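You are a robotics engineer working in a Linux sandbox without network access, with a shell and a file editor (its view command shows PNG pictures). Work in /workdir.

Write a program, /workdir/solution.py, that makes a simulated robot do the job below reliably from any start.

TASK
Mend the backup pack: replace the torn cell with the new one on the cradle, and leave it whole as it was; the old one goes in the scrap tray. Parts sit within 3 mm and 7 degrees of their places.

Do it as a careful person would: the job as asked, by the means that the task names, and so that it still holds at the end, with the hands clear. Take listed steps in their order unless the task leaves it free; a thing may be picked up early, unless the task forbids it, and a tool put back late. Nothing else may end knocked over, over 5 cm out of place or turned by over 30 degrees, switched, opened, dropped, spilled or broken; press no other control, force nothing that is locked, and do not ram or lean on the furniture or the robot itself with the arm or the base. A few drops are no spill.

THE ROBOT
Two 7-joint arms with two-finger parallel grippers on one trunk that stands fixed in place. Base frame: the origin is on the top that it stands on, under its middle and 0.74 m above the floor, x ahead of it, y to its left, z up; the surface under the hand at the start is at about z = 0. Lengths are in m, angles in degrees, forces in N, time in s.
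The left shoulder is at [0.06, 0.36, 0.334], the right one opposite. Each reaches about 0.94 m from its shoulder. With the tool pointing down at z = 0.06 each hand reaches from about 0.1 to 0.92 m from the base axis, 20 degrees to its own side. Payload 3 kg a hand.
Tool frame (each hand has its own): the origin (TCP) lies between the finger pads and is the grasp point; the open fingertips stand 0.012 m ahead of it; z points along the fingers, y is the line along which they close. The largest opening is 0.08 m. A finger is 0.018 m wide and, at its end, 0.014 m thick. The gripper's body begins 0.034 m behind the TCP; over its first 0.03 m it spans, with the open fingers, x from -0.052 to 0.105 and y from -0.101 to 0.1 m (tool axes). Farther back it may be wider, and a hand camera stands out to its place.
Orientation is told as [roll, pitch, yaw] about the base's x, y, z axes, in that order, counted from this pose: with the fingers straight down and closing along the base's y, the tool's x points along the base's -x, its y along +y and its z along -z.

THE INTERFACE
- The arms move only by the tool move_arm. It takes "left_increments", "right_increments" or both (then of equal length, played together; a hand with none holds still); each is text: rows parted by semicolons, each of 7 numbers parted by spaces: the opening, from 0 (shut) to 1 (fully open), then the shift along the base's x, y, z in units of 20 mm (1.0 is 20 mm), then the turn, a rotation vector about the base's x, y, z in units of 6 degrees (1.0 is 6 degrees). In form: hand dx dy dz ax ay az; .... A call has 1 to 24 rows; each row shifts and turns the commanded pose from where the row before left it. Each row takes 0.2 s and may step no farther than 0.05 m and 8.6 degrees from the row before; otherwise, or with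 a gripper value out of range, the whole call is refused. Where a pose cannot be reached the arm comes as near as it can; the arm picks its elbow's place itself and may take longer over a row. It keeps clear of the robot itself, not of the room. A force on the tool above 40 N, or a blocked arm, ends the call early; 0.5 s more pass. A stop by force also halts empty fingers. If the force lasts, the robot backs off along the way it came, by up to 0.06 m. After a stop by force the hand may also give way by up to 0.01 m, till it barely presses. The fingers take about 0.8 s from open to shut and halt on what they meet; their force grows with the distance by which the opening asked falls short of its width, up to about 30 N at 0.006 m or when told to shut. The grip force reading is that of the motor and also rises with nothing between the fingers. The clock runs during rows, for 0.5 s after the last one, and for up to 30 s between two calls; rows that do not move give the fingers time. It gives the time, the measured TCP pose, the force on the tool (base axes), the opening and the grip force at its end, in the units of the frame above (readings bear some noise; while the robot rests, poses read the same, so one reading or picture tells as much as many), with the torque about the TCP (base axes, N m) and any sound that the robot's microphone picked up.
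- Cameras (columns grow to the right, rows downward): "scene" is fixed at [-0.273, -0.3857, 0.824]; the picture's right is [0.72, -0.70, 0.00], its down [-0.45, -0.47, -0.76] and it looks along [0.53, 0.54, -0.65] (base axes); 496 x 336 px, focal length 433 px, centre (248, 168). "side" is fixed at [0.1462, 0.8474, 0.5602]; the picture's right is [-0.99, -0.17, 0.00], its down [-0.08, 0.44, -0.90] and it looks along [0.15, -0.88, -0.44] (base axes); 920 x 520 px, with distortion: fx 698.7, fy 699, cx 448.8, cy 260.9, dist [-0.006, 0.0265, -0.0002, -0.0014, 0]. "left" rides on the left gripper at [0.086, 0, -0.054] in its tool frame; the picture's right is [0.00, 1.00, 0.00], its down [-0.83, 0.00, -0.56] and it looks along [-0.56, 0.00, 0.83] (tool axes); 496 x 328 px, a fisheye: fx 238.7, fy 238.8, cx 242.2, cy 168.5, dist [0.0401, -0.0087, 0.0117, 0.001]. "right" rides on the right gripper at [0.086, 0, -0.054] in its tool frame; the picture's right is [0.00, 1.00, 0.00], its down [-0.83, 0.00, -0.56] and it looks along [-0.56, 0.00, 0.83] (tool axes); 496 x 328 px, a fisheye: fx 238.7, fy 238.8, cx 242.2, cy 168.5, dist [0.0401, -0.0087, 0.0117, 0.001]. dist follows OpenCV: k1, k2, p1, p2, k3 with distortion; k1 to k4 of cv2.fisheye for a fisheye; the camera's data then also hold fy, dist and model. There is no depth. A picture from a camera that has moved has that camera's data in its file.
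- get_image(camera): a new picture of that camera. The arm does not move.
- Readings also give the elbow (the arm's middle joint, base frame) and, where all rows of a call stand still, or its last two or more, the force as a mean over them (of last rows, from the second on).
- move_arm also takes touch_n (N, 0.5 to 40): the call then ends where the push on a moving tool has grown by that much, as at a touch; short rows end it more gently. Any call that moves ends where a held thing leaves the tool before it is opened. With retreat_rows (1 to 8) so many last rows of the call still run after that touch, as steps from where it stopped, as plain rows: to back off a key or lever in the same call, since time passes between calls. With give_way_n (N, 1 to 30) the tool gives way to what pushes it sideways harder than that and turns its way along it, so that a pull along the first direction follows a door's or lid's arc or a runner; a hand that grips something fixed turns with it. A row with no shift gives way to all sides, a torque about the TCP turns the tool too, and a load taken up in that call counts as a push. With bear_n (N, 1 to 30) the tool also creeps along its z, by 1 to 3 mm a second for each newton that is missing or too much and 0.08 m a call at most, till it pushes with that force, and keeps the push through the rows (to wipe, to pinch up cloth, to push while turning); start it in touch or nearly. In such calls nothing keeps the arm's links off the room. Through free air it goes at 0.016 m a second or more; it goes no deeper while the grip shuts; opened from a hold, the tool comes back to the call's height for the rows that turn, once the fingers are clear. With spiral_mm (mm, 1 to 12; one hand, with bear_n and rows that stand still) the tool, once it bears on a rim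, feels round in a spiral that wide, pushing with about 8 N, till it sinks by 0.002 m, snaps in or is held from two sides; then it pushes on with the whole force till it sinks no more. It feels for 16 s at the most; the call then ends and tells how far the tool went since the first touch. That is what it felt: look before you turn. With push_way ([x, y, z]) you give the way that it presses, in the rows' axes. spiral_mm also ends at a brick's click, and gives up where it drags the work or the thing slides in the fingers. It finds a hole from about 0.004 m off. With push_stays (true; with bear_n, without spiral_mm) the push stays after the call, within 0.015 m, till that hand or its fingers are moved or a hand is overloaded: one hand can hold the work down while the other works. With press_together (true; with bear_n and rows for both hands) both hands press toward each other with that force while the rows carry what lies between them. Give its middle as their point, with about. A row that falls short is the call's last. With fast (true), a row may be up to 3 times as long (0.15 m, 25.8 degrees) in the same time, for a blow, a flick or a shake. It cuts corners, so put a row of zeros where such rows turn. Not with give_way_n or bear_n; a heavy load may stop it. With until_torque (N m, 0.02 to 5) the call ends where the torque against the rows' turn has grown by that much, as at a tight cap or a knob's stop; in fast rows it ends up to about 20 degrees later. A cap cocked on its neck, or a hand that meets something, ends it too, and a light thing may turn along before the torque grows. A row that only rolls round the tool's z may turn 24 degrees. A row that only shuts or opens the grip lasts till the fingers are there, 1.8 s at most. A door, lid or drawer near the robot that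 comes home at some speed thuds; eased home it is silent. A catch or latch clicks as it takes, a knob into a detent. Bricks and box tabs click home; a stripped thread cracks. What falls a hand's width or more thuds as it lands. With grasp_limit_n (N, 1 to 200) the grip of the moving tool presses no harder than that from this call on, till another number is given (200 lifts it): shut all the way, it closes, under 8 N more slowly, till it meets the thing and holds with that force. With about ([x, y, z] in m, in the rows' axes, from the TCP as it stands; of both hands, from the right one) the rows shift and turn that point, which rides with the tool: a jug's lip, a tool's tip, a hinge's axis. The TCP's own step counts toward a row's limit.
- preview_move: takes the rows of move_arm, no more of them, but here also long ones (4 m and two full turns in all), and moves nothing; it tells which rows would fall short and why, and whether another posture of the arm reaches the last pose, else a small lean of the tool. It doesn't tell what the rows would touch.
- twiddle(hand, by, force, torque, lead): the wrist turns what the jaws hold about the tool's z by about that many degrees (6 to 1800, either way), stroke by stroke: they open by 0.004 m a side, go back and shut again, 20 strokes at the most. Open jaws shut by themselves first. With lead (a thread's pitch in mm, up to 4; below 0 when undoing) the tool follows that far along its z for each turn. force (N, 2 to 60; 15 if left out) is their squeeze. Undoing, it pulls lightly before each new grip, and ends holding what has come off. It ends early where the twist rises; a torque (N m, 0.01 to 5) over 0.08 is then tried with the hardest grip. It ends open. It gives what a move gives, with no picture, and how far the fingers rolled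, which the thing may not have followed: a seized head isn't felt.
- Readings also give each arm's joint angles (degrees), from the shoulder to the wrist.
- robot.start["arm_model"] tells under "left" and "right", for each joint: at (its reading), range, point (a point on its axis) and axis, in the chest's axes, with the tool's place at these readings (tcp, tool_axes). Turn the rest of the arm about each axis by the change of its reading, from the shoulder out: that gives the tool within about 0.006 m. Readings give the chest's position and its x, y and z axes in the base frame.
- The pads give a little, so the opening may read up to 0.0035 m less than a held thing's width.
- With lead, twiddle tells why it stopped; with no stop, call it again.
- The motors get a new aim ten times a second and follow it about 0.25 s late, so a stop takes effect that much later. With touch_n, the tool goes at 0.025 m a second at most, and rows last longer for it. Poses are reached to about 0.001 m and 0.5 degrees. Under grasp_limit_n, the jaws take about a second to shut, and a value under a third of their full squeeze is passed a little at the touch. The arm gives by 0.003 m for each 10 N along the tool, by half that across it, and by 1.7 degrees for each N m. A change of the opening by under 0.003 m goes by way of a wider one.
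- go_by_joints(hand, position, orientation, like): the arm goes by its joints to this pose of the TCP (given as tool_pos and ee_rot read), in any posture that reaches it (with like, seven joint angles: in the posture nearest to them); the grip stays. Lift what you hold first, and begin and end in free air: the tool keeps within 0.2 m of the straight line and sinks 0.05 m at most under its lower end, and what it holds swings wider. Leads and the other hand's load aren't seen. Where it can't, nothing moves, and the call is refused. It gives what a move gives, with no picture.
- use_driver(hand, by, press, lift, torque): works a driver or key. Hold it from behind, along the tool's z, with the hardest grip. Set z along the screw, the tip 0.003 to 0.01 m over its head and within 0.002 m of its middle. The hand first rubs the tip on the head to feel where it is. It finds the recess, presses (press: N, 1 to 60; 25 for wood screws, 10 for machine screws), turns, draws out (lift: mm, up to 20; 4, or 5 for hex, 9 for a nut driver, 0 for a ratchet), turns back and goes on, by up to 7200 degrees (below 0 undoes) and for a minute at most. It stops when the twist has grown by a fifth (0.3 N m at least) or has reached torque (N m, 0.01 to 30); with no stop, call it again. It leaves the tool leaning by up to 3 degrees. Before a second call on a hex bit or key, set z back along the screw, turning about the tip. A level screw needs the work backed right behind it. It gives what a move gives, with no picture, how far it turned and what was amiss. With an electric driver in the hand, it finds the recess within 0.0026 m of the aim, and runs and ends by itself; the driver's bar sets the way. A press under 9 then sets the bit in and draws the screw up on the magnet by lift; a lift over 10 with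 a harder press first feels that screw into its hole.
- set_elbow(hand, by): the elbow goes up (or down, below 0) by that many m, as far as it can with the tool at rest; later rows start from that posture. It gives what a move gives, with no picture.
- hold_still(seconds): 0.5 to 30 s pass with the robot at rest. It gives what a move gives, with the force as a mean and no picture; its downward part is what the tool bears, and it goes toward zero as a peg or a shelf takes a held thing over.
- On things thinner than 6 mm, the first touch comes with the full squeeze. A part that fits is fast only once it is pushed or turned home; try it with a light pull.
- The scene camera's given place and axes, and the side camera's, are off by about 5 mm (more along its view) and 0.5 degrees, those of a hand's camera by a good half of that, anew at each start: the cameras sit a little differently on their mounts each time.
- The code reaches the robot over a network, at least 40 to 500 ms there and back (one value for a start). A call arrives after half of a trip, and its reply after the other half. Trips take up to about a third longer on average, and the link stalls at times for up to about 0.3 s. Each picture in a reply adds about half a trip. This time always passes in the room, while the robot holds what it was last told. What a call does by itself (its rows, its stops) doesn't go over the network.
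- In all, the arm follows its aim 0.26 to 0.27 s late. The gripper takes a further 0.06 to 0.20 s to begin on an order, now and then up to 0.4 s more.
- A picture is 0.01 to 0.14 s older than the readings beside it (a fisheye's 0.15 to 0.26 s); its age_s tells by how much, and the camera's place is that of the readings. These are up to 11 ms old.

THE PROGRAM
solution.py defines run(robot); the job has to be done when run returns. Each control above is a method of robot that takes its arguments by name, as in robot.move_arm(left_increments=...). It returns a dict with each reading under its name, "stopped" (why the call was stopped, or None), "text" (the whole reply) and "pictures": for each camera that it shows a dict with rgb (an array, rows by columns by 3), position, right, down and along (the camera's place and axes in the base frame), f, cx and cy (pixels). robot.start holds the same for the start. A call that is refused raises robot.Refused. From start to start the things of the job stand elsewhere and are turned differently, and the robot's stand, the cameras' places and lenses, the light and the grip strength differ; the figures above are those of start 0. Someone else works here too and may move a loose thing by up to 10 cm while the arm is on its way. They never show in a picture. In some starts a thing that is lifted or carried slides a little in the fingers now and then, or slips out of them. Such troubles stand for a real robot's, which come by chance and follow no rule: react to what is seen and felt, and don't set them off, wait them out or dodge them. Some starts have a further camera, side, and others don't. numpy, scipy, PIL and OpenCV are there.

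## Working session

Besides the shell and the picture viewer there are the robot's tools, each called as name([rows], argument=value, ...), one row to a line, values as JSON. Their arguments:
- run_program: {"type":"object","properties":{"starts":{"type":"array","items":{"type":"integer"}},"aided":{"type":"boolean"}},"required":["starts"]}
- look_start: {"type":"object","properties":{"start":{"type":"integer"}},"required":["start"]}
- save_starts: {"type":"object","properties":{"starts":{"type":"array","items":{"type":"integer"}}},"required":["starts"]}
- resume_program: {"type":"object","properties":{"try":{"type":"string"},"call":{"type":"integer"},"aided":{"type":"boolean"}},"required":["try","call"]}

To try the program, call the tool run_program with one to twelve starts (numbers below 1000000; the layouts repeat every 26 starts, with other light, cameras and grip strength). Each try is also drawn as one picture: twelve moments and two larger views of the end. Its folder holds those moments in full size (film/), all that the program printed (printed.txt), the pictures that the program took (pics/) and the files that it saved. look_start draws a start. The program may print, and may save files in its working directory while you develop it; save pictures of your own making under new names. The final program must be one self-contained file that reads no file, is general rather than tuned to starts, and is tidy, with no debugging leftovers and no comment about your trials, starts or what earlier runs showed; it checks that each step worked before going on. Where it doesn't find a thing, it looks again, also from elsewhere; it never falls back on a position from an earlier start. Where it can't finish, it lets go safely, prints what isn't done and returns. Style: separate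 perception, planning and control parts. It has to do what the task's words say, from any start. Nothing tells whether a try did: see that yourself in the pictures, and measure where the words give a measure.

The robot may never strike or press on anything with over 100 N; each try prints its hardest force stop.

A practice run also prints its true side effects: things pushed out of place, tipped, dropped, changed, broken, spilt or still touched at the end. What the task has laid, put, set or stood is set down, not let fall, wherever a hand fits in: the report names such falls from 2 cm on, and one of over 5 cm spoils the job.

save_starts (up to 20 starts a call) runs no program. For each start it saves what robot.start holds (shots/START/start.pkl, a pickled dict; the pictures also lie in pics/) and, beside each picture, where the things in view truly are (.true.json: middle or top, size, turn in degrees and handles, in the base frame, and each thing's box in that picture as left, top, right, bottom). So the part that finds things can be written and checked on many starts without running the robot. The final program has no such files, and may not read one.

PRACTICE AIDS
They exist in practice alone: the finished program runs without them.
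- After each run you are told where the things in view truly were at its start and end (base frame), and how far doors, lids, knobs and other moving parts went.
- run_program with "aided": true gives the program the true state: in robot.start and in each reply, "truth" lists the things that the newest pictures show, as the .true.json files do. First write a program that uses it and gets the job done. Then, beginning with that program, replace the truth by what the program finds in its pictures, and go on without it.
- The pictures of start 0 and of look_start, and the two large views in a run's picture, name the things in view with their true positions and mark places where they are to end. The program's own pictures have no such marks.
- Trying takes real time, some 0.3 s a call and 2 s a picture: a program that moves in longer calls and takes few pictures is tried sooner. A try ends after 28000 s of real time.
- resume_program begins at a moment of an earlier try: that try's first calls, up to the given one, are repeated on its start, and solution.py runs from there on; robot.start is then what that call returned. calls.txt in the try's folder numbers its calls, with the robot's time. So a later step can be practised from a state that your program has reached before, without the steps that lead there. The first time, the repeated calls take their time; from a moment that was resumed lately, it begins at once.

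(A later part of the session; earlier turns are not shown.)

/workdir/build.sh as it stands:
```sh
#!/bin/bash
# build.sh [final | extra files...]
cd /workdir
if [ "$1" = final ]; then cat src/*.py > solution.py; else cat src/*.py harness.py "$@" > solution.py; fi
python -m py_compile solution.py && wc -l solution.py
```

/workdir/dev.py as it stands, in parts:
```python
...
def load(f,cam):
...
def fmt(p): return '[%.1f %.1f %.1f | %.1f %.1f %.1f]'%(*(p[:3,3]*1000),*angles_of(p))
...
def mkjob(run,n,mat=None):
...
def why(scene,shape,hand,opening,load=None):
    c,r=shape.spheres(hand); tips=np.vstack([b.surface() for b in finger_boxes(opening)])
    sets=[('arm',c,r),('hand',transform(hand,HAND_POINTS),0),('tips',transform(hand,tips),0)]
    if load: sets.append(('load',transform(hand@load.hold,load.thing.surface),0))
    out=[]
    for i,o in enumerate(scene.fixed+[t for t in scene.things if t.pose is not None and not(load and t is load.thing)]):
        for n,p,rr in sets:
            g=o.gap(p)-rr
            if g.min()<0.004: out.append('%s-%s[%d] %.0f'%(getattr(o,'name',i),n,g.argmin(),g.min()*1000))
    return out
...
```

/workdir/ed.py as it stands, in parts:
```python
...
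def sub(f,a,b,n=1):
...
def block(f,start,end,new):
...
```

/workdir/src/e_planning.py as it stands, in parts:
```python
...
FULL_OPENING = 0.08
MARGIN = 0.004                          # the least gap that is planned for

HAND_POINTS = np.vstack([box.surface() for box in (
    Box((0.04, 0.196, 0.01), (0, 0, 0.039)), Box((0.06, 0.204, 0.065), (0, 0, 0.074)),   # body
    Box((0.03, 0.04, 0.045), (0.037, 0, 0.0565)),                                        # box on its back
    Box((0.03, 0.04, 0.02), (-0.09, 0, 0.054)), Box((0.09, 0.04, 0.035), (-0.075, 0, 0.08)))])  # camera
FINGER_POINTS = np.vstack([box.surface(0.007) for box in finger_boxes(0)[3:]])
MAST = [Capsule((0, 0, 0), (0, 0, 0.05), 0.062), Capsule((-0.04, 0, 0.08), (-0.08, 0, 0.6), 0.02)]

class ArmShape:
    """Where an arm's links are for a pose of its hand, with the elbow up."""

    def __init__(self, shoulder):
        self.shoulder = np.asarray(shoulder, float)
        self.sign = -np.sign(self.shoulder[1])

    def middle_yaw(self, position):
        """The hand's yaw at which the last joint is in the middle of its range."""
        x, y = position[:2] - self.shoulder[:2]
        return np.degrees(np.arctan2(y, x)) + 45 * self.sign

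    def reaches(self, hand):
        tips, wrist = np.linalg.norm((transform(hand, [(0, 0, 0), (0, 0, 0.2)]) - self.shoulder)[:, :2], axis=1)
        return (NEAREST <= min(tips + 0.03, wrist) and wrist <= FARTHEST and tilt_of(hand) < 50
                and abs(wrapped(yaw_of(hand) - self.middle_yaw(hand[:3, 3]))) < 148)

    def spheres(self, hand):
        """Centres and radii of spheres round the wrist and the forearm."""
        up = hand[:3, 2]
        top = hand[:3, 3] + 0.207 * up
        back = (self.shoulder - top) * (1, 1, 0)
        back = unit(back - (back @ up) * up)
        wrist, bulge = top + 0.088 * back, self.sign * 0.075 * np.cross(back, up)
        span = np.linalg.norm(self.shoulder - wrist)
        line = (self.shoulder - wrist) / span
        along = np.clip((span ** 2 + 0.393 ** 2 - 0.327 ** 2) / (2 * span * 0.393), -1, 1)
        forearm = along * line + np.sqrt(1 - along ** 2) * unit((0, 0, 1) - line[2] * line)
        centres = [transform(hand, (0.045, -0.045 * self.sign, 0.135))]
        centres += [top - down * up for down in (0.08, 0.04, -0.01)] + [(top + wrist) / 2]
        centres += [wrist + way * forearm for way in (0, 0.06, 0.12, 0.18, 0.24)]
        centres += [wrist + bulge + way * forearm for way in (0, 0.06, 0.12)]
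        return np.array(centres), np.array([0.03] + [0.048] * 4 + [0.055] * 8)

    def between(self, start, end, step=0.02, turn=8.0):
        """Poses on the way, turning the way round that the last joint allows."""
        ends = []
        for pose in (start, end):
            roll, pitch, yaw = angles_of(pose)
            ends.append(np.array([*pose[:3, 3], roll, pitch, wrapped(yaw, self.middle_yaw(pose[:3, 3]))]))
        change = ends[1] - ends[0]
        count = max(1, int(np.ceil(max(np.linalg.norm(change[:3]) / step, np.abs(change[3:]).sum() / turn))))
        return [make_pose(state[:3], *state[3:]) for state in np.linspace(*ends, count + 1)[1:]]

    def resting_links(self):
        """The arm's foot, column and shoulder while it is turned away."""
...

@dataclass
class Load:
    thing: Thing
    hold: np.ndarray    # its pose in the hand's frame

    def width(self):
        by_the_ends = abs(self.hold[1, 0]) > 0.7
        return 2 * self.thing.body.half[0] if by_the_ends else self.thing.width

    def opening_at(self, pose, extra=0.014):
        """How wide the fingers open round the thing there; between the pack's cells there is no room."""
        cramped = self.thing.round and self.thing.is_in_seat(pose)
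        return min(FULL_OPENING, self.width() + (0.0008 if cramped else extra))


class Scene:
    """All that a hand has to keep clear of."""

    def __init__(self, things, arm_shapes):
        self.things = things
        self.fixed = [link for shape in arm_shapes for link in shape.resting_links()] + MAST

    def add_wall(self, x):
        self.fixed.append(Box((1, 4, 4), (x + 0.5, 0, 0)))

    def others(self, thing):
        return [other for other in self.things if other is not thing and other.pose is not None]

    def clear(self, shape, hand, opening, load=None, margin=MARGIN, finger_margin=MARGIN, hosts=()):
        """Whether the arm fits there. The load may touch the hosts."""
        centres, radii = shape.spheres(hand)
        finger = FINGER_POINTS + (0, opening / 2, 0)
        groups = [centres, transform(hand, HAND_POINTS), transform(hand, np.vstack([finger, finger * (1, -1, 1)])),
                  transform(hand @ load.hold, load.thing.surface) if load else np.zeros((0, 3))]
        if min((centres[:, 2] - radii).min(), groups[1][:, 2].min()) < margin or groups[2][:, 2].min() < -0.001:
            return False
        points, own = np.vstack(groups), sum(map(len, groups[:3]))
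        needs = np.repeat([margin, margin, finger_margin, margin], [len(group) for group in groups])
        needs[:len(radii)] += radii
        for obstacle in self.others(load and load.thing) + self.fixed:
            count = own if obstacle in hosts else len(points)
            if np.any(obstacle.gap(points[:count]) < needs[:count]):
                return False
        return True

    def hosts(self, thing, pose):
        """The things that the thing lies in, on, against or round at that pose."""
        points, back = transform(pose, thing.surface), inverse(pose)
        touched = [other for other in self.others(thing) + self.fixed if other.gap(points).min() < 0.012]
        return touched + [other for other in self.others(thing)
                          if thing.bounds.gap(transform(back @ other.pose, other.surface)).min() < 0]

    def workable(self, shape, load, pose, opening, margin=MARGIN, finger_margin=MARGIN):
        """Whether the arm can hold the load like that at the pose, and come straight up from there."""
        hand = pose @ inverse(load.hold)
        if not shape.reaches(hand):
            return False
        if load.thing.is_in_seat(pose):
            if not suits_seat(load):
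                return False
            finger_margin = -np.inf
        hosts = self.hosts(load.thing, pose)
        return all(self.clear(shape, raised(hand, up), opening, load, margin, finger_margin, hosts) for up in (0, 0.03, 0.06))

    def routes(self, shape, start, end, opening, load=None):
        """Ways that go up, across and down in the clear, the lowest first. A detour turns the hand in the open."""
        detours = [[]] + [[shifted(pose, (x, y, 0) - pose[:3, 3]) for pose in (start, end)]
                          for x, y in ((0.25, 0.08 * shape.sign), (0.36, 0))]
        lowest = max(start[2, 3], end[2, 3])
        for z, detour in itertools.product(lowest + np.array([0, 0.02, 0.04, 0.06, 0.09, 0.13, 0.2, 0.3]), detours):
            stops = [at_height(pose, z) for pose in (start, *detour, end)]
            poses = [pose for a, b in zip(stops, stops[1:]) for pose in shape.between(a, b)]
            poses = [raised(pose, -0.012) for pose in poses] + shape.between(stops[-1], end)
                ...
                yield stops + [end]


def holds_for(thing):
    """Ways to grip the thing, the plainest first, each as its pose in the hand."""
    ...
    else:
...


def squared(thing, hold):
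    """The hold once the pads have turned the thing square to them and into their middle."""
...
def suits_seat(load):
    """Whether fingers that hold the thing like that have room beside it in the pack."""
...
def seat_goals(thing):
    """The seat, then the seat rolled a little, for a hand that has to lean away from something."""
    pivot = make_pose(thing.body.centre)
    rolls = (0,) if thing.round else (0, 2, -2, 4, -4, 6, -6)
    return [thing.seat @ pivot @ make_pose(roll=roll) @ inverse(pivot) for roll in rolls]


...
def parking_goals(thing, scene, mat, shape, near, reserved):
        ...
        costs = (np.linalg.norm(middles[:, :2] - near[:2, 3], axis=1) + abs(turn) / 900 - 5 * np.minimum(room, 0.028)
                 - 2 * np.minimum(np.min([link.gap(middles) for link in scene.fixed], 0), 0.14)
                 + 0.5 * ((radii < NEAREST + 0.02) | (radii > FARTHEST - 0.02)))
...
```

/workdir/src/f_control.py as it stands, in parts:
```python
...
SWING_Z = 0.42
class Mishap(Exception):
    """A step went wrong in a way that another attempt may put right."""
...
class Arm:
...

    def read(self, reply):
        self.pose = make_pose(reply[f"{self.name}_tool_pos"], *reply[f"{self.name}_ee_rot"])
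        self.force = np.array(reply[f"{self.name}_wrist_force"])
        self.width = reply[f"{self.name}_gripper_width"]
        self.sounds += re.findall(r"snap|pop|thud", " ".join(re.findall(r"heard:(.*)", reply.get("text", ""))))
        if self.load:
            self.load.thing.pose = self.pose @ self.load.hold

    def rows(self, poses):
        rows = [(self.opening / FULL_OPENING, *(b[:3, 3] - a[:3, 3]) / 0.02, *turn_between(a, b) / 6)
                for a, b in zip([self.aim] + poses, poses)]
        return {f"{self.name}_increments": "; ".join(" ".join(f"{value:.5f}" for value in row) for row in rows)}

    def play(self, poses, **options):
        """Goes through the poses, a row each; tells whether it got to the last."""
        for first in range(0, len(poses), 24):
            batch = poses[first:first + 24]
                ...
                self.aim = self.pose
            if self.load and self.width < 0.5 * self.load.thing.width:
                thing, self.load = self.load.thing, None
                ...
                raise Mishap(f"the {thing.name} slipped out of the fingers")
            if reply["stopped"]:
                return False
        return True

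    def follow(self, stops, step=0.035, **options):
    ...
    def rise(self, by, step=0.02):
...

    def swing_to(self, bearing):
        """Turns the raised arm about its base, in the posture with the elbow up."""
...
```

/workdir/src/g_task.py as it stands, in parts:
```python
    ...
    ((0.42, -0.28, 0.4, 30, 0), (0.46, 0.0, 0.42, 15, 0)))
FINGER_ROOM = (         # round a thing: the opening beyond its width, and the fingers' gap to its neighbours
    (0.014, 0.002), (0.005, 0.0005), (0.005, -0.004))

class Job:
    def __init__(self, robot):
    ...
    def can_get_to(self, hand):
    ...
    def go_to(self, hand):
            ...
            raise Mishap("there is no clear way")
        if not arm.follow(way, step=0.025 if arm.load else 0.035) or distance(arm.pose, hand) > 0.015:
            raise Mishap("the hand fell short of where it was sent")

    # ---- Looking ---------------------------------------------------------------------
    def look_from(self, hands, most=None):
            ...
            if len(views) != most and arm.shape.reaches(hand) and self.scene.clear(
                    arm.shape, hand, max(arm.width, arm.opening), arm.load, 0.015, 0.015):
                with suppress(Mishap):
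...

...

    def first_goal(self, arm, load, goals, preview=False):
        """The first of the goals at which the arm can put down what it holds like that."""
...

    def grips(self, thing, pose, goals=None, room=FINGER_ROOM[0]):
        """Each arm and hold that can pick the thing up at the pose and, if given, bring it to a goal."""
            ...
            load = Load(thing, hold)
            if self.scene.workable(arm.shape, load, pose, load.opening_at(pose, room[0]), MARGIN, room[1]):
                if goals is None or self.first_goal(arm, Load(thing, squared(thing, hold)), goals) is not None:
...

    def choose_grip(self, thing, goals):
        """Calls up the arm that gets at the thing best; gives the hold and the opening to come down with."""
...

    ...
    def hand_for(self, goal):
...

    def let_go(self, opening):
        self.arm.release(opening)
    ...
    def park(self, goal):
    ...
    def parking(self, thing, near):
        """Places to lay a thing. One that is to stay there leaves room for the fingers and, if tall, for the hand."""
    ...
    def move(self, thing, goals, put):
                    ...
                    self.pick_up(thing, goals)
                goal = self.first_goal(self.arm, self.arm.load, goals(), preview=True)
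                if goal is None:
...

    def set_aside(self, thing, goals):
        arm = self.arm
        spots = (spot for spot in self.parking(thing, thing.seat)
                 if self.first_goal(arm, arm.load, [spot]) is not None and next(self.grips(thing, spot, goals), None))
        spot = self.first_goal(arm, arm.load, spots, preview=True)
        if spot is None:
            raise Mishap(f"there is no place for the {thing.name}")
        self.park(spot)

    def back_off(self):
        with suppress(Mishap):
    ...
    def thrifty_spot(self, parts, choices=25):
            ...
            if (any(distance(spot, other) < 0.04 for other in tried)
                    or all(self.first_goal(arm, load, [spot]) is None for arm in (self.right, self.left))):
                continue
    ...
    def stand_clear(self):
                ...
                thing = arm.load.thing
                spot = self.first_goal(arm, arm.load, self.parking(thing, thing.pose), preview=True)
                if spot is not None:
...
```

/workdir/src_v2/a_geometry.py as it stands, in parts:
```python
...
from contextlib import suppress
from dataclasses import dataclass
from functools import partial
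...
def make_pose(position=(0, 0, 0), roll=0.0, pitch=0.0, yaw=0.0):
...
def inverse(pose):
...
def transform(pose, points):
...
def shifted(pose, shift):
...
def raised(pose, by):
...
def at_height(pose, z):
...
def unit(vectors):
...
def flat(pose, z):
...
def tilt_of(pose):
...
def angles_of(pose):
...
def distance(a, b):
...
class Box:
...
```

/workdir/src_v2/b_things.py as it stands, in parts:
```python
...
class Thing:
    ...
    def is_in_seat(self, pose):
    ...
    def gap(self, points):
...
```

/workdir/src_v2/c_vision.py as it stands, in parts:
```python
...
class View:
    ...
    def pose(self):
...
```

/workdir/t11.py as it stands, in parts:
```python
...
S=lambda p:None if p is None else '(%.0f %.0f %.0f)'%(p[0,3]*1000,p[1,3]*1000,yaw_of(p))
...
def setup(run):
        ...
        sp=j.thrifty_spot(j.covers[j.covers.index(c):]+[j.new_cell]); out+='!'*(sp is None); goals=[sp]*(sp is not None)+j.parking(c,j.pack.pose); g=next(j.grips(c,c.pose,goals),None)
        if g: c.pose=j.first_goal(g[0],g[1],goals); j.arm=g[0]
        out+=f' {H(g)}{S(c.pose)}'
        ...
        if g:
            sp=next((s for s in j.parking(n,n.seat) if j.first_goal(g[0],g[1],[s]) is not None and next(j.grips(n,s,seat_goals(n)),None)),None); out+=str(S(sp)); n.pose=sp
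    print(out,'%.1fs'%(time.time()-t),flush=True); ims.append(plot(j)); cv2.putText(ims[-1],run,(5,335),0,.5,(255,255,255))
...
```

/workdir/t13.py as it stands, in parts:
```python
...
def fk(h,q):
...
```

```bash
cd /workdir && python - <<'E'
from t11 import *
for run,n,k,hold in (('013_start24',21,0,make_pose((-.0027,0,.0022),0,1.2,0)),('013_start0',24,1,make_pose((.0005,.0004,.0023),0,.9,-.4)),('013_start8',45,1,make_pose((.0002,.0006,.0002),-.1,.9,-.2))):
    m=setup(run); j,v=mkjob(run,n); j.mat=m.mat; j.scene.fixed=m.scene.fixed; c=j.clips[k]; L=Load(c,hold)
    print(run,[(t.name,S(t.pose),round(t.pose[2,3],3)) for t in j.covers])
    print(why(j.scene,j.arm.shape,raised(v.hand,-.012),v.opening,L))
    goals=seat_goals(c) if n==45 else j.parking(c,j.pack.pose)
    for g in goals[:7]:
        hand=g@inverse(hold); print(fmt(g),j.first_goal(j.arm,L,[g]) is not None,[w for w in why(j.scene,j.arm.shape,hand,.026,L) if 'cell' not in w],why(j.scene,j.arm.shape,raised(hand,.05),.012,L),len(list(itertools.islice(j.scene.routes(j.arm.shape,v.hand,raised(hand,.05),.012,L),2))))
E
```

```text
013_start24 [('lid', '(432 302 90)', np.float64(0.065)), ('board', '(206 20 90)', np.float64(0.015)), ('near clip', '(325 70 90)', np.float64(0.087)), ('far clip', '(370 70 90)', np.float64(0.04))]
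[]
[430.0 80.0 13.3 | 0.0 0.0 89.9] False ['leaflet-hand[62] -1', 'pack-tips[76] -0'] ['leaflet-hand[120] 3'] 2
[265.0 40.0 13.3 | 0.0 0.0 89.9] False ['pack-tips[18] -0'] [] 2
[430.0 100.0 13.3 | 0.0 0.0 89.9] False ['leaflet-hand[212] -1', 'pack-tips[76] -0'] [] 2
[430.0 60.0 13.3 | 0.0 0.0 89.9] False ['leaflet-hand[132] -1', 'pack-tips[76] -0'] ['leaflet-hand[120] -1'] 0
[265.0 20.0 13.3 | 0.0 0.0 89.9] False ['pack-hand[0] -1', 'pack-tips[18] -0'] [] 2
[265.0 60.0 13.3 | 0.0 0.0 89.9] False ['pack-tips[18] -0'] [] 2
[430.0 40.0 13.3 | 0.0 0.0 89.9] False ['leaflet-hand[214] -1', 'pack-tips[76] -0'] ['leaflet-hand[30] -1'] 0
013_start0 [('lid', '(310 260 89)', np.float64(0.065)), ('board', '(191 18 89)', np.float64(0.015)), ('near clip', '(386 -138 89)', np.float64(0.013)), ('far clip', '(321 21 90)', np.float64(0.086))]
[]
[385.0 40.0 13.3 | 0.0 0.0 89.4] False ['leaflet-hand[327] -1', 'pack-tips[76] -0'] ['leaflet-hand[120] -0'] 0
[385.0 60.0 13.3 | 0.0 0.0 89.4] False ['leaflet-hand[251] -1', 'pack-tips[76] -0'] ['leaflet-hand[120] 1'] 0
[385.0 80.0 13.3 | 0.0 0.0 89.4] False ['leaflet-hand[63] -1', 'pack-hand[84] 0', 'pack-tips[76] -0'] ['leaflet-hand[120] 3'] 2
[400.0 80.0 13.3 | 0.0 0.0 89.4] False ['leaflet-hand[215] -1', 'pack-hand[86] 0'] ['leaflet-hand[61] -1'] 0
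[400.0 100.0 13.3 | 0.0 0.0 89.4] False ['leaflet-hand[133] -1', 'pack-hand[58] -1'] ['leaflet-hand[121] -1'] 0
[400.0 60.0 13.3 | 0.0 0.0 89.4] False ['leaflet-hand[253] -1'] ['leaflet-hand[287] -1'] 0
[370.0 40.0 13.3 | 0.0 0.0 89.4] False ['leaflet-hand[325] -1', 'pack-tips[82] -1'] [] 2
013_start8 [('lid', '(190 41 90)', np.float64(0.065)), ('board', '(355 240 90)', np.float64(0.015)), ('near clip', '(295 220 90)', np.float64(0.013)), ('far clip', '(310 339 30)', np.float64(0.059))]
[]
[369.9 20.0 40.0 | 0.0 0.0 89.9] False ['leaflet-hand[91] -1', 'pack-tips[3] 4', 'pack-load[2] -1'] [] 2
[370.1 20.0 40.0 | 2.0 0.0 89.9] False ['leaflet-hand[211] -1', 'pack-tips[3] 3', 'pack-load[46] -1'] [] 2
[369.6 20.0 40.0 | -2.0 -0.0 89.9] False ['leaflet-hand[248] -1', 'pack-load[2] -1'] [] 2
[370.4 20.0 40.0 | 4.0 0.0 89.9] False ['leaflet-hand[364] -1', 'pack-tips[3] 3', 'pack-load[2] -1'] [] 2
[369.3 20.0 40.0 | -4.0 0.0 89.9] False ['leaflet-hand[90] -0', 'pack-load[2] -1'] [] 2
[370.7 20.0 40.0 | 6.0 0.0 89.9] False ['leaflet-hand[62] -1', 'pack-tips[3] 2', 'pack-load[2] -1'] [] 2
[369.1 20.0 40.0 | -6.0 0.0 89.9] False ['leaflet-hand[90] 3', 'pack-load[2] -1'] [] 2
```

```bash
cd /workdir && cat > t14.py <<'E'
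from t13 import *
D=[d for d in pickle.load(open('v/D.pkl','rb')) if abs(d['q'][2])<13 and d['hand'][2,3]<.4][::2]
def model(sh,hand,lam,n=5,damp=.2):
    up=hand[:3,2]; top=hand[:3,3]+.207*up; h=unit((sh-top)*(1,1,0)); back=h
    for _ in range(n):
        back=unit(back-(back@up)*up); wrist=top+.088*back
        span=np.linalg.norm(sh-wrist); line=(sh-wrist)/span
        a=np.arccos(np.clip((span**2+.393**2-.327**2)/(2*span*.393),-1,1))+.2116
        fore=np.cos(a)*line+np.sin(a)*unit((0,0,1)-line[2]*line)
        b=back; back=damp*back+(fore@b)*fore*4+lam*h if MODE else damp*back+fore+lam*h
    return wrist,b,fore
for MODE,lam,n in ((0,0,1),(0,0,5),(0,.05,5),(0,.1,5),(0,.1,3),(0,.2,5),(1,.1,5)):
    E=[]
    for d in D:
        w,b,f=model(d['P'][0],d['hand'],lam,n); sg=1 if d['h']=='right' else -1
        E.append((np.linalg.norm(w+sg*.085*np.cross(b,d['hand'][:3,2])-(d['P'][4]+sg*.085*d['A'][5]))*1000,np.degrees(np.arccos(min(1,abs(f@d['A'][4]))))))
    E=np.array(E); print(MODE,lam,n,np.percentile(E[:,0],[50,90,99,100]).round(),np.percentile(E[:,1],[50,90,100]).round(1))
    if (MODE,lam,n)==(0,.1,5):
        seen=set()
        for i in np.argsort(-E[:,0])[:40]:
            d=D[i]
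            if (d['run'],d['call']//20) not in seen: print('   ',d['run'],d['call'],fmt(d['hand']),d['q'].round(),round(d['s']),E[i].round()); seen.add((d['run'],d['call']//20))
E
python t14.py
```

```text
0 0 1 [ 12.  32.  99. 142.] [ 1.8  4.2 13.2]
0 0 5 [ 9. 26. 46. 64.] [1.7 3.7 5.7]
0 0.05 5 [ 9. 25. 42. 55.] [1.7 3.7 5.7]
0 0.1 5 [10. 24. 41. 55.] [1.7 3.8 5.7]
    013_start11 326 [385.1 -200.7 17.3 | -0.2 -0.1 89.3] [ 13.  20.   5. 158. -34.   3. -37.] 26 [55.  2.]
    013_start23 296 [250.1 -59.8 13.4 | 0.3 -0.1 89.3] [ 48.  20.   3. 159. -28.   1. -11.] 21 [50.  1.]
    013_start17 102 [400.0 -260.1 17.7 | -0.0 0.1 89.6] [ 26.  19.  -3. 159.  28.   2. -94.] -21 [46.  1.]
    013_start11 178 [248.9 4.1 25.0 | 0.0 0.0 0.2] [ 44.  21.  12. 152. -29.   9.  84.] -22 [46.  3.]
    013_start22 276 [414.6 -118.5 13.8 | -0.2 0.3 89.6] [ 19.  25.  10. 147. -26.  10. -35.] 20 [40.  3.]
    013_start21 311 [234.2 -40.5 16.9 | -0.2 -0.1 89.9] [ 70.  20.  -3. 158.  22.   2. -45.] -17 [38.  1.]
    013_start6 176 [298.7 3.8 25.4 | -0.1 -0.2 -0.3] [ 41.  23.  11. 148. -23.  11.  73.] -17 [36.  3.]
    013_start11 251 [247.1 4.5 26.2 | -0.1 9.5 -179.8] [ 45.  22.  11. 148. -66.  13. -61.] 51 [35.  4.]
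    013_start5 177 [298.1 4.2 24.8 | 0.0 0.0 -0.1] [ 41.  23.  10. 148. -22.  11.  72.] -16 [34.  3.]
    013_start22 124 [414.9 -119.2 14.9 | -0.1 -1.2 90.0] [ 22.  24.   8. 148. -17.   8. -44.] 13 [34.  3.]
    013_start21 144 [188.0 142.6 15.0 | 0.1 -1.1 120.2] [ 60.  32.  13. 131. -19.  18. -31.] 14 [33.  5.]
    013_start14 224 [298.4 4.4 25.3 | 0.1 -0.3 0.1] [ 42.  23.  10. 146. -21.  11.  73.] 16 [33.  3.]
    013_start14 169 [298.5 4.0 24.8 | -0.1 0.3 0.1] [ 42.  22.  10. 148. -19.  11.  70.] -14 [32.  3.]
    013_start23 146 [250.8 -58.5 14.7 | 0.2 -1.0 89.8] [ 52.  20.   2. 160. -12.  -0. -24.] 9 [31.  1.]
    013_start21 296 [326.1 -29.9 41.0 | 0.3 -0.6 90.0] [ 68.  19. -12. 149.  22.  12. -56.] -16 [31.  3.]
    013_start14 120 [413.8 -300.7 12.7 | 0.0 0.0 -0.1] [ 15.  20.  -1. 159.  19.   1.  -5.] -15 [31.  1.]
    013_start24 100 [206.6 18.1 17.4 | -0.1 0.1 90.3] [ 58.  22.   6. 151. -19.   7.  -7.] 15 [30.  2.]
    013_start23 167 [130.6 138.4 14.0 | 0.1 -0.6 90.0] [ 68.  31.  10. 134. -18.  16.   5.] 14 [30.  4.]
    013_start25 99 [370.8 -80.0 17.4 | 0.5 -0.3 89.9] [ 31.  23.   7. 149. -15.   8. -37.] 11 [28.  2.]
    013_start14 216 [298.4 3.3 45.6 | 0.2 -0.7 0.4] [ 40.  19.  12. 148. -20.  13.  71.] 15 [28.  3.]
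    013_start25 119 [432.5 -78.4 13.7 | -0.4 0.0 90.0] [ 26.  27.   8. 140. -18.  13. -39.] 14 [28.  3.]
    013_start11 148 [506.2 -219.7 13.1 | 0.2 -0.4 89.5] [ 29.  28.  -8. 140.  19.  13. -86.] -14 [28.  3.]
0 0.1 3 [10. 24. 41. 55.] [1.7 3.8 5.7]
0 0.2 5 [10. 25. 45. 55.] [1.7 3.8 5.7]
1 0.1 5 [ 10.  25.  72. 233.] [ 1.7  4.  12.6]
```

```bash
cd /workdir && cat > e8.py <<'E'
from ed import *
sub('e','''MARGIN = 0.004                          # the least gap that is planned for
''','')
sub('e','''class ArmShape:''','''@dataclass
class Margins:
    """The least gaps that are planned for. The arm's allows for its elbow straying aside."""
    arm: float
    hand: float
    fingers: float


ROOMY, PLAIN, TIGHT = Margins(0.04, 0.009, 0.002), Margins(0.014, 0.004, 0.002), Margins(0.004, 0.0015, 0.001)
PASSING, LOOKING = Margins(0.03, 0.003, 0.003), Margins(0.035, 0.015, 0.015)


class ArmShape:''')
block('e','        back = (self.shoulder - top) * (1, 1, 0)','        centres = [transform(hand, (0.045','''        back = homeward = unit((self.shoulder - top) * (1, 1, 0))
        forearm = np.zeros(3)
        for _ in range(4):  # the wrist lies back from the hand's top, on the side that the forearm leans to
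            back = 0.2 * back + 0.1 * homeward + forearm
            back = unit(back - (back @ up) * up)
            wrist = top + 0.088 * back
            forearm = self.up_the_forearm(wrist)
        bulge = self.sign * 0.078 * np.cross(back, up)
''')
sub('e','''    def spheres(self, hand):''','''    def up_the_forearm(self, wrist):
        span = np.linalg.norm(self.shoulder - wrist)
        line = (self.shoulder - wrist) / span
        angle = np.radians(12) + np.arccos(np.clip((span ** 2 + 0.393 ** 2 - 0.327 ** 2) / (2 * span * 0.393), -1, 1))
        return np.cos(angle) * line + np.sin(angle) * unit((0, 0, 1) - line[2] * line)

    def spheres(self, hand):''')
block('e','class Scene:','def holds_for','''class Scene:
    """All that a hand has to keep clear of."""

    def __init__(self, things, arm_shapes):
        self.things = things
        self.robot = [link for shape in arm_shapes for link in shape.resting_links()] + MAST
        self.walls = []

    def add_wall(self, x):
        self.walls.append(Box((1, 4, 4), (x + 0.5, 0, 0)))

    def others(self, thing):
        return [other for other in self.things if other is not thing and other.pose is not None]

    def clear(self, shape, hand, opening, load, margins, hosts=()):
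        """Whether the arm fits there. The load may touch the hosts."""
        centres, radii = shape.spheres(hand)
        finger = FINGER_POINTS + (0, opening / 2, 0)
        groups = [centres, transform(hand, HAND_POINTS), transform(hand, np.vstack([finger, finger * (1, -1, 1)])),
                  transform(hand @ load.hold, load.thing.surface) if load else np.zeros((0, 3))]
        if min((centres[:, 2] - radii).min(), groups[1][:, 2].min()) < margins.hand or groups[2][:, 2].min() < -0.004:
            return False
        points, sizes = np.vstack(groups), [len(group) for group in groups]
        for obstacle in self.others(load and load.thing) + self.walls + self.robot:
            for_arm = 0 if obstacle in self.robot else margins.arm  # the robot keeps its links off itself
            needs = np.repeat([for_arm, margins.hand, margins.fingers, -1 if obstacle in hosts else margins.hand], sizes)
            needs[:len(radii)] += radii
            if np.any(obstacle.gap(points) < needs):
                return False
        return True

    def hosts(self, thing, pose):
        """The things that the thing lies in, on, against or round at that pose."""
        points, back = transform(pose, thing.surface), inverse(pose)
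        touched = [other for other in self.others(thing) + self.walls + self.robot if other.gap(points).min() < 0.012]
        return touched + [other for other in self.others(thing)
                          if thing.bounds.gap(transform(back @ other.pose, other.surface)).min() < 0]

    def workable(self, shape, load, pose, opening, margins):
        """Whether the arm can hold the load like that at the pose, and come straight up from there."""
        hand = pose @ inverse(load.hold)
        if not shape.reaches(hand):
            return False
        if load.thing.is_in_seat(pose):
            if not suits_seat(load):
                return False
            margins = replace(margins, fingers=-1)
        hosts = self.hosts(load.thing, pose)
        return all(self.clear(shape, raised(hand, up), opening, load, margins, hosts) for up in (0, 0.03, 0.06))

    def routes(self, shape, start, end, opening, load):
        """Ways that go up, across and down in the clear, the lowest first. A detour turns the hand in the open."""
        detours = [[]] + [[shifted(pose, (x, y, 0) - pose[:3, 3]) for pose in (start, end)]
                          for x, y in ((0.25, 0.08 * shape.sign), (0.36, 0))]
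        lowest = max(start[2, 3], end[2, 3])
        for z, detour in itertools.product(lowest + np.array([0, 0.02, 0.04, 0.06, 0.09, 0.13, 0.2, 0.3]), detours):
            stops = [at_height(pose, z) for pose in (start, *detour, end)]
            across = [raised(pose, -0.012) for a, b in zip(stops, stops[1:]) for pose in shape.between(a, b)]
            if (all(self.clear(shape, pose, opening, load, PASSING) for pose in across)
                    and all(self.clear(shape, pose, opening, load, TIGHT) for pose in shape.between(stops[-1], end))):
                yield stops + [end]


''')
sub('e','for link in scene.fixed]','for link in scene.robot + scene.walls]')
sub('e','(0, 2, -2, 4, -4, 6, -6)','(0, 2, -2, 4, -4, 6, -6, 8, -8)')
sub('a','from dataclasses import dataclass','from dataclasses import dataclass, replace')
# control
block('f','    def read(self','    def rows(','''    def read(self, reply):
        self.pose = make_pose(reply[f"{self.name}_tool_pos"], *reply[f"{self.name}_ee_rot"])
        self.joints = reply[f"{self.name}_joint angles"]
        self.force = np.array(reply[f"{self.name}_wrist_force"])
        self.width = reply[f"{self.name}_gripper_width"]
        self.sounds += re.findall(r"snap|pop|thud", " ".join(re.findall(r"heard:(.*)", reply.get("text", ""))))

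    def track_load(self):
        if self.load:
            thing = self.load.thing
            thing.pose = self.pose @ self.load.hold
            if self.width < 0.5 * thing.width:
                self.load, thing.pose = None, flat(thing.pose, thing.rest_z)
                raise Mishap(f"the {thing.name} slipped out of the fingers")

''')
block('f','''            if self.load and self.width < 0.5 * self.load.thing.width:''','''            if reply["stopped"]:
                return False''','''            self.track_load()
''')
block('f','    def swing_to(',None,'''    def take_posture(self, pose, like):
        for _ in range(2):
            reply = self.robot.go_by_joints(hand=self.name, position=pose[:3, 3].tolist(),
                                            orientation=angles_of(pose).tolist(), like=[float(angle) for angle in like])
            self.read(reply)
            self.aim = self.pose if reply["stopped"] else pose
            self.track_load()
            if not reply["stopped"]:
                return
        raise Mishap(f"the {self.name} arm is held up")

    def straighten(self):
        """Brings the elbow, which strays aside as the hand goes about, back over the arm."""
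        _, lean, twist, bend, roll, nod, spin = self.joints
        if abs(twist) > 12 and tilt_of(self.aim) < 8:
            with suppress(self.robot.Refused):
                self.take_posture(self.aim, (self.shape.bearing(self.aim), lean, 0, bend, 0, nod, spin + roll))

    def swing_to(self, bearing):
        """Turns the raised arm about its base, in the posture with the elbow up."""
        self.rise(max(0.0, SWING_Z - self.aim[2, 3]), step=0.035)
        start, foot = self.shape.bearing(self.pose), self.shape.shoulder * (1, 1, 0)
        for turn in np.linspace(start, bearing, 1 + max(1, int(np.ceil(abs(bearing - start) / 56))))[1:]:
            pose = make_pose(foot, yaw=self.shape.sign * turn) @ make_pose((0.48, 0, SWING_Z))
            self.take_posture(pose, (turn, -14, 0, 122, 0, 73, 0))
''')
block('e','    def middle_yaw(','    def reaches(','''    def bearing(self, hand):
        x, y = hand[:2, 3] - self.shoulder[:2]
        return self.sign * np.degrees(np.arctan2(y, x))

    def middle_yaw(self, hand):
        """The hand's yaw at which the last joint is in the middle of its range."""
        return self.sign * (self.bearing(hand) + 45)

''')
sub('e','self.middle_yaw(hand[:3, 3])','self.middle_yaw(hand)')
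sub('e','self.middle_yaw(pose[:3, 3])','self.middle_yaw(pose)')
# task
sub('g','''        if not arm.follow(way, step=0.025 if arm.load else 0.035) or distance(arm.pose, hand) > 0.015:
            raise Mishap("the hand fell short of where it was sent")
''','''        for stops in (way[:-1], way[-1:]):
            if not np.allclose(arm.aim, hand):
                if not arm.follow(stops, step=0.025 if arm.load else 0.035) or distance(arm.pose, stops[-1]) > 0.015:
                    raise Mishap("the hand fell short of where it was sent")
                arm.straighten()
''')
sub('g','arm.load, 0.015, 0.015):','arm.load, LOOKING):')
block('g','    def first_goal(','    def grips(','''    def can_put(self, arm, load, goal, margins=None):
        """Whether the arm can put down at the goal what it holds like that. On the mat there is room to spare."""
        margins = margins or (ROOMY if goal[2, 3] < load.thing.rest_z + 0.001 else PLAIN)
        return self.scene.workable(arm.shape, load, goal, load.opening_at(goal), margins)

''')
block('g','            if self.scene.workable(arm.shape, load, pose, load.opening_at(pose, room[0])','    def choose_grip(','''            if self.scene.workable(arm.shape, load, pose, load.opening_at(pose, room[0]), room[1]):
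                held = Load(thing, squared(thing, hold))
                if goals is None or any(self.can_put(arm, held, goal) for goal in goals):
                    yield arm, load

''')
block('g','FINGER_ROOM = (','class Job','''FINGER_ROOM = (         # round a thing: the opening beyond its width, and the gaps to its neighbours
    (0.014, PLAIN), (0.005, replace(TIGHT, fingers=0.0005)), (0.005, replace(TIGHT, fingers=-0.004)))


''')
sub('g','''                goal = self.first_goal(self.arm, self.arm.load, goals(), preview=True)''','''                goal = next(self.within_reach(goals()), None)''')
block('g','    def set_aside(','    def back_off(','''    def set_aside(self, thing, goals):
        for spot in self.within_reach(self.parking(thing, thing.seat)):
            if next(self.grips(thing, spot, goals), None):
                self.park(spot)
                return
        raise Mishap(f"there is no place for the {thing.name}")

''')
sub('g','''    def let_go(self, opening):''','''    def within_reach(self, goals):
        """Those of the goals that the load can be brought to as it is held; cramped ones come last."""
        for margins, goal in itertools.product((None, PLAIN, TIGHT), goals):
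            if self.can_put(self.arm, self.arm.load, goal, margins) and self.can_get_to(self.hand_for(goal)):
                yield goal

    def let_go(self, opening):''')
sub('g','all(self.first_goal(arm, load, [spot]) is None for arm in (self.right, self.left))','not any(self.can_put(arm, load, spot) for arm in (self.right, self.left))')
sub('g','spot = self.first_goal(arm, arm.load, self.parking(thing, thing.pose), preview=True)','spot = next(self.within_reach(self.parking(thing, thing.pose)), None)')
sub('/workdir/dev.py','scene.fixed+','scene.robot+scene.walls+')
sub('/workdir/t11.py','j.scene.fixed','j.scene.robot+j.scene.walls')
sub('/workdir/t11.py','c.pose=j.first_goal(g[0],g[1],goals)','c.pose=next(x for x in goals if j.can_put(g[0],Load(c,squared(c,g[1].hold)),x))')
sub('/workdir/t11.py','sp=next((s for s in j.parking(n,n.seat) if j.first_goal(g[0],g[1],[s]) is not None and next(j.grips(n,s,seat_goals(n)),None)),None); out+=str(S(sp))','m,sp=next(((m,s) for m in (None,PLAIN) for s in j.parking(n,n.seat) if j.can_put(g[0],g[1],s,m) and next(j.grips(n,s,seat_goals(n)),None)),(0,None)); out+=str(S(sp))+"PLAIN"*bool(m)')
E
python e8.py && ./build.sh && (OUT=v/b.png python t11.py 010_start{1..8} 013_start{0,21,22,23,24} > /tmp/o1 & python t11.py 012_start{9..20} 013_start25 > /tmp/o2; wait; cat /tmp/o1 /tmp/o2); python - <<'E'
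from t13 import *
D=[d for d in pickle.load(open('v/D.pkl','rb')) if 12<abs(d['q'][2])<35 and d['hand'][2,3]>.06 and tilt_of(d['hand'])<8][::12]
out=[]
for d in D:
    q=d['q']; P,A,t=fk(d['h'],q)
    def res(x): 
        P2,A2,t2=fk(d['h'],[x[0],x[1],0,*x[2:],0]); return np.r_[t2-t,A2[6]-A[6]]
    x=least_squares(res,[q[0]+q[2],q[1],q[3],0,q[5]]).x; q2=np.array([x[0],x[1],0,*x[2:],0])
    out.append((abs(q[2]),*((fk(d['h'],(q+q2)/2)[2]-t)*1000)))
out=np.array(out); print(len(out),np.abs(out).max(0).round(1),np.median(np.abs(out),0).round(1))
E
```

```text
1634 solution.py
_start1 wall392 r(190 -20 90) r(385 200 90) r(220 160 120) r(445 280 90) torn:l new:r 5.0s
_start2 wall387 r(295 260 90) r(190 40 90) r(385 -200 90) r(445 -220 90) torn:l new:r 4.7s
_start3 wall387 r(160 120 90) r(445 220 90) r(250 260 90) r(370 120 -180) torn:l new:r 5.1s
_start4 wall387 r(325 200 90) r(190 -20 90) r(175 100 30) r(415 -280 0) torn:l new:r 6.3s
_start5 wall392 r(295 260 90) r(190 40 90) r(145 140 30) r(460 280 90) torn:l new:None any:r0,0,90(385 100 -90) 9.8s
_start6 wall387 r(295 260 90) r(190 40 90) r(460 280 60) r(130 120 -150) torn:l new:None any:r0,0,90(355 -160 -60) 7.8s
_start7 wall392 r(355 300 90) r(235 60 90) r(175 40 90) r(400 -180 90) torn:r new:r 6.0s
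_start8 wall367 r(190 40 91) r(340 240 91) r(280 220 91) r-6,0,0(400 240 91) torn:r0,10,0 new:r 5.3s
_start0 wall387 r(310 260 89) r(190 20 89) r(370 -180 89) r(430 -220 89) torn:l new:r 5.2s
start21 wall387 r(430 200 90) r(235 -40 90) r(250 140 90) r(280 280 120) torn:l new:r 6.6s
start22 wall387 r(190 60 90) r(355 300 90) r(295 280 90) r(400 -140 90) torn:r new:None any:r0,0,90(475 -180 -0) 6.0s
start23 wall397 r(430 200 89) r(265 220 89) r(265 -60 89) r(175 -20 119) torn:l new:r 6.9s
start24 wall387 r(430 300 90) r(205 20 90) r(265 40 90) r(265 260 120) torn:r new:r 6.1s
_start9 wall387 r(400 280 90) r(190 80 90) r(115 100 90) r(235 280 120) torn:r0,10,0 new:None any:r0,0,90(385 60 -90) 7.1s
start10 wall377 r(190 -20 90) r(205 180 90) r(355 140 30) r(445 280 90) torn:l new:r 5.1s
start11 wall392 r(280 260 90) r(385 -220 90) r(445 -220 90) r(505 -240 90) torn:l new:r 4.6s
start12 wall387 r(190 -20 90) r(445 -20 90) r(430 -220 90) r(400 180 90) torn:l new:r 6.2s
start13 wall387 r(190 -20 89) r(460 -180 89) r(430 80 89) r(310 180 89) torn:l new:r 6.0s
start14 wall382 r(145 120 90) r(370 240 90) r(430 300 90) r(415 -300 0) torn:l new:r 5.7s
start15 wall392 r(190 -20 89) r(265 180 89) r(445 160 59) r(205 200 89) torn:l new:r 6.0s
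start16 wall387 r(190 0 90) r(280 220 90) r(400 220 90) r(340 240 90) torn:r0,10,0 new:None any:r0,35,0(205 140 60) 6.3s
start17 wall382 r(250 220 89) r(400 -260 59) r(145 40 59) r(460 -280 59) torn:l new:None any:r0,12,90(505 -340 -1) 3.8s
start18 wall392 r(295 260 90) r(190 20 90) r(370 -180 90) r(430 -200 90) torn:l new:None any:r0,-22,0(220 140 -0) 5.9s
start19 wall387 r(340 180 90) r(505 220 90) r(145 40 60) r(175 180 120) torn:l new:r 6.0s
start20 wall392 r(100 140 120) r(370 -140 90) r(295 300 90) r(190 -20 150) torn:r0,10,0 new:r 4.3s
start25 wall392 r(145 140 90) r(370 -80 90) r(430 -80 90) r(310 300 30) torn:r new:None any:r0,-12,90(220 0 0) 4.7s
45 [33.   8.9  7.5 18.9] [18.8  0.5  0.7  1.6]
```

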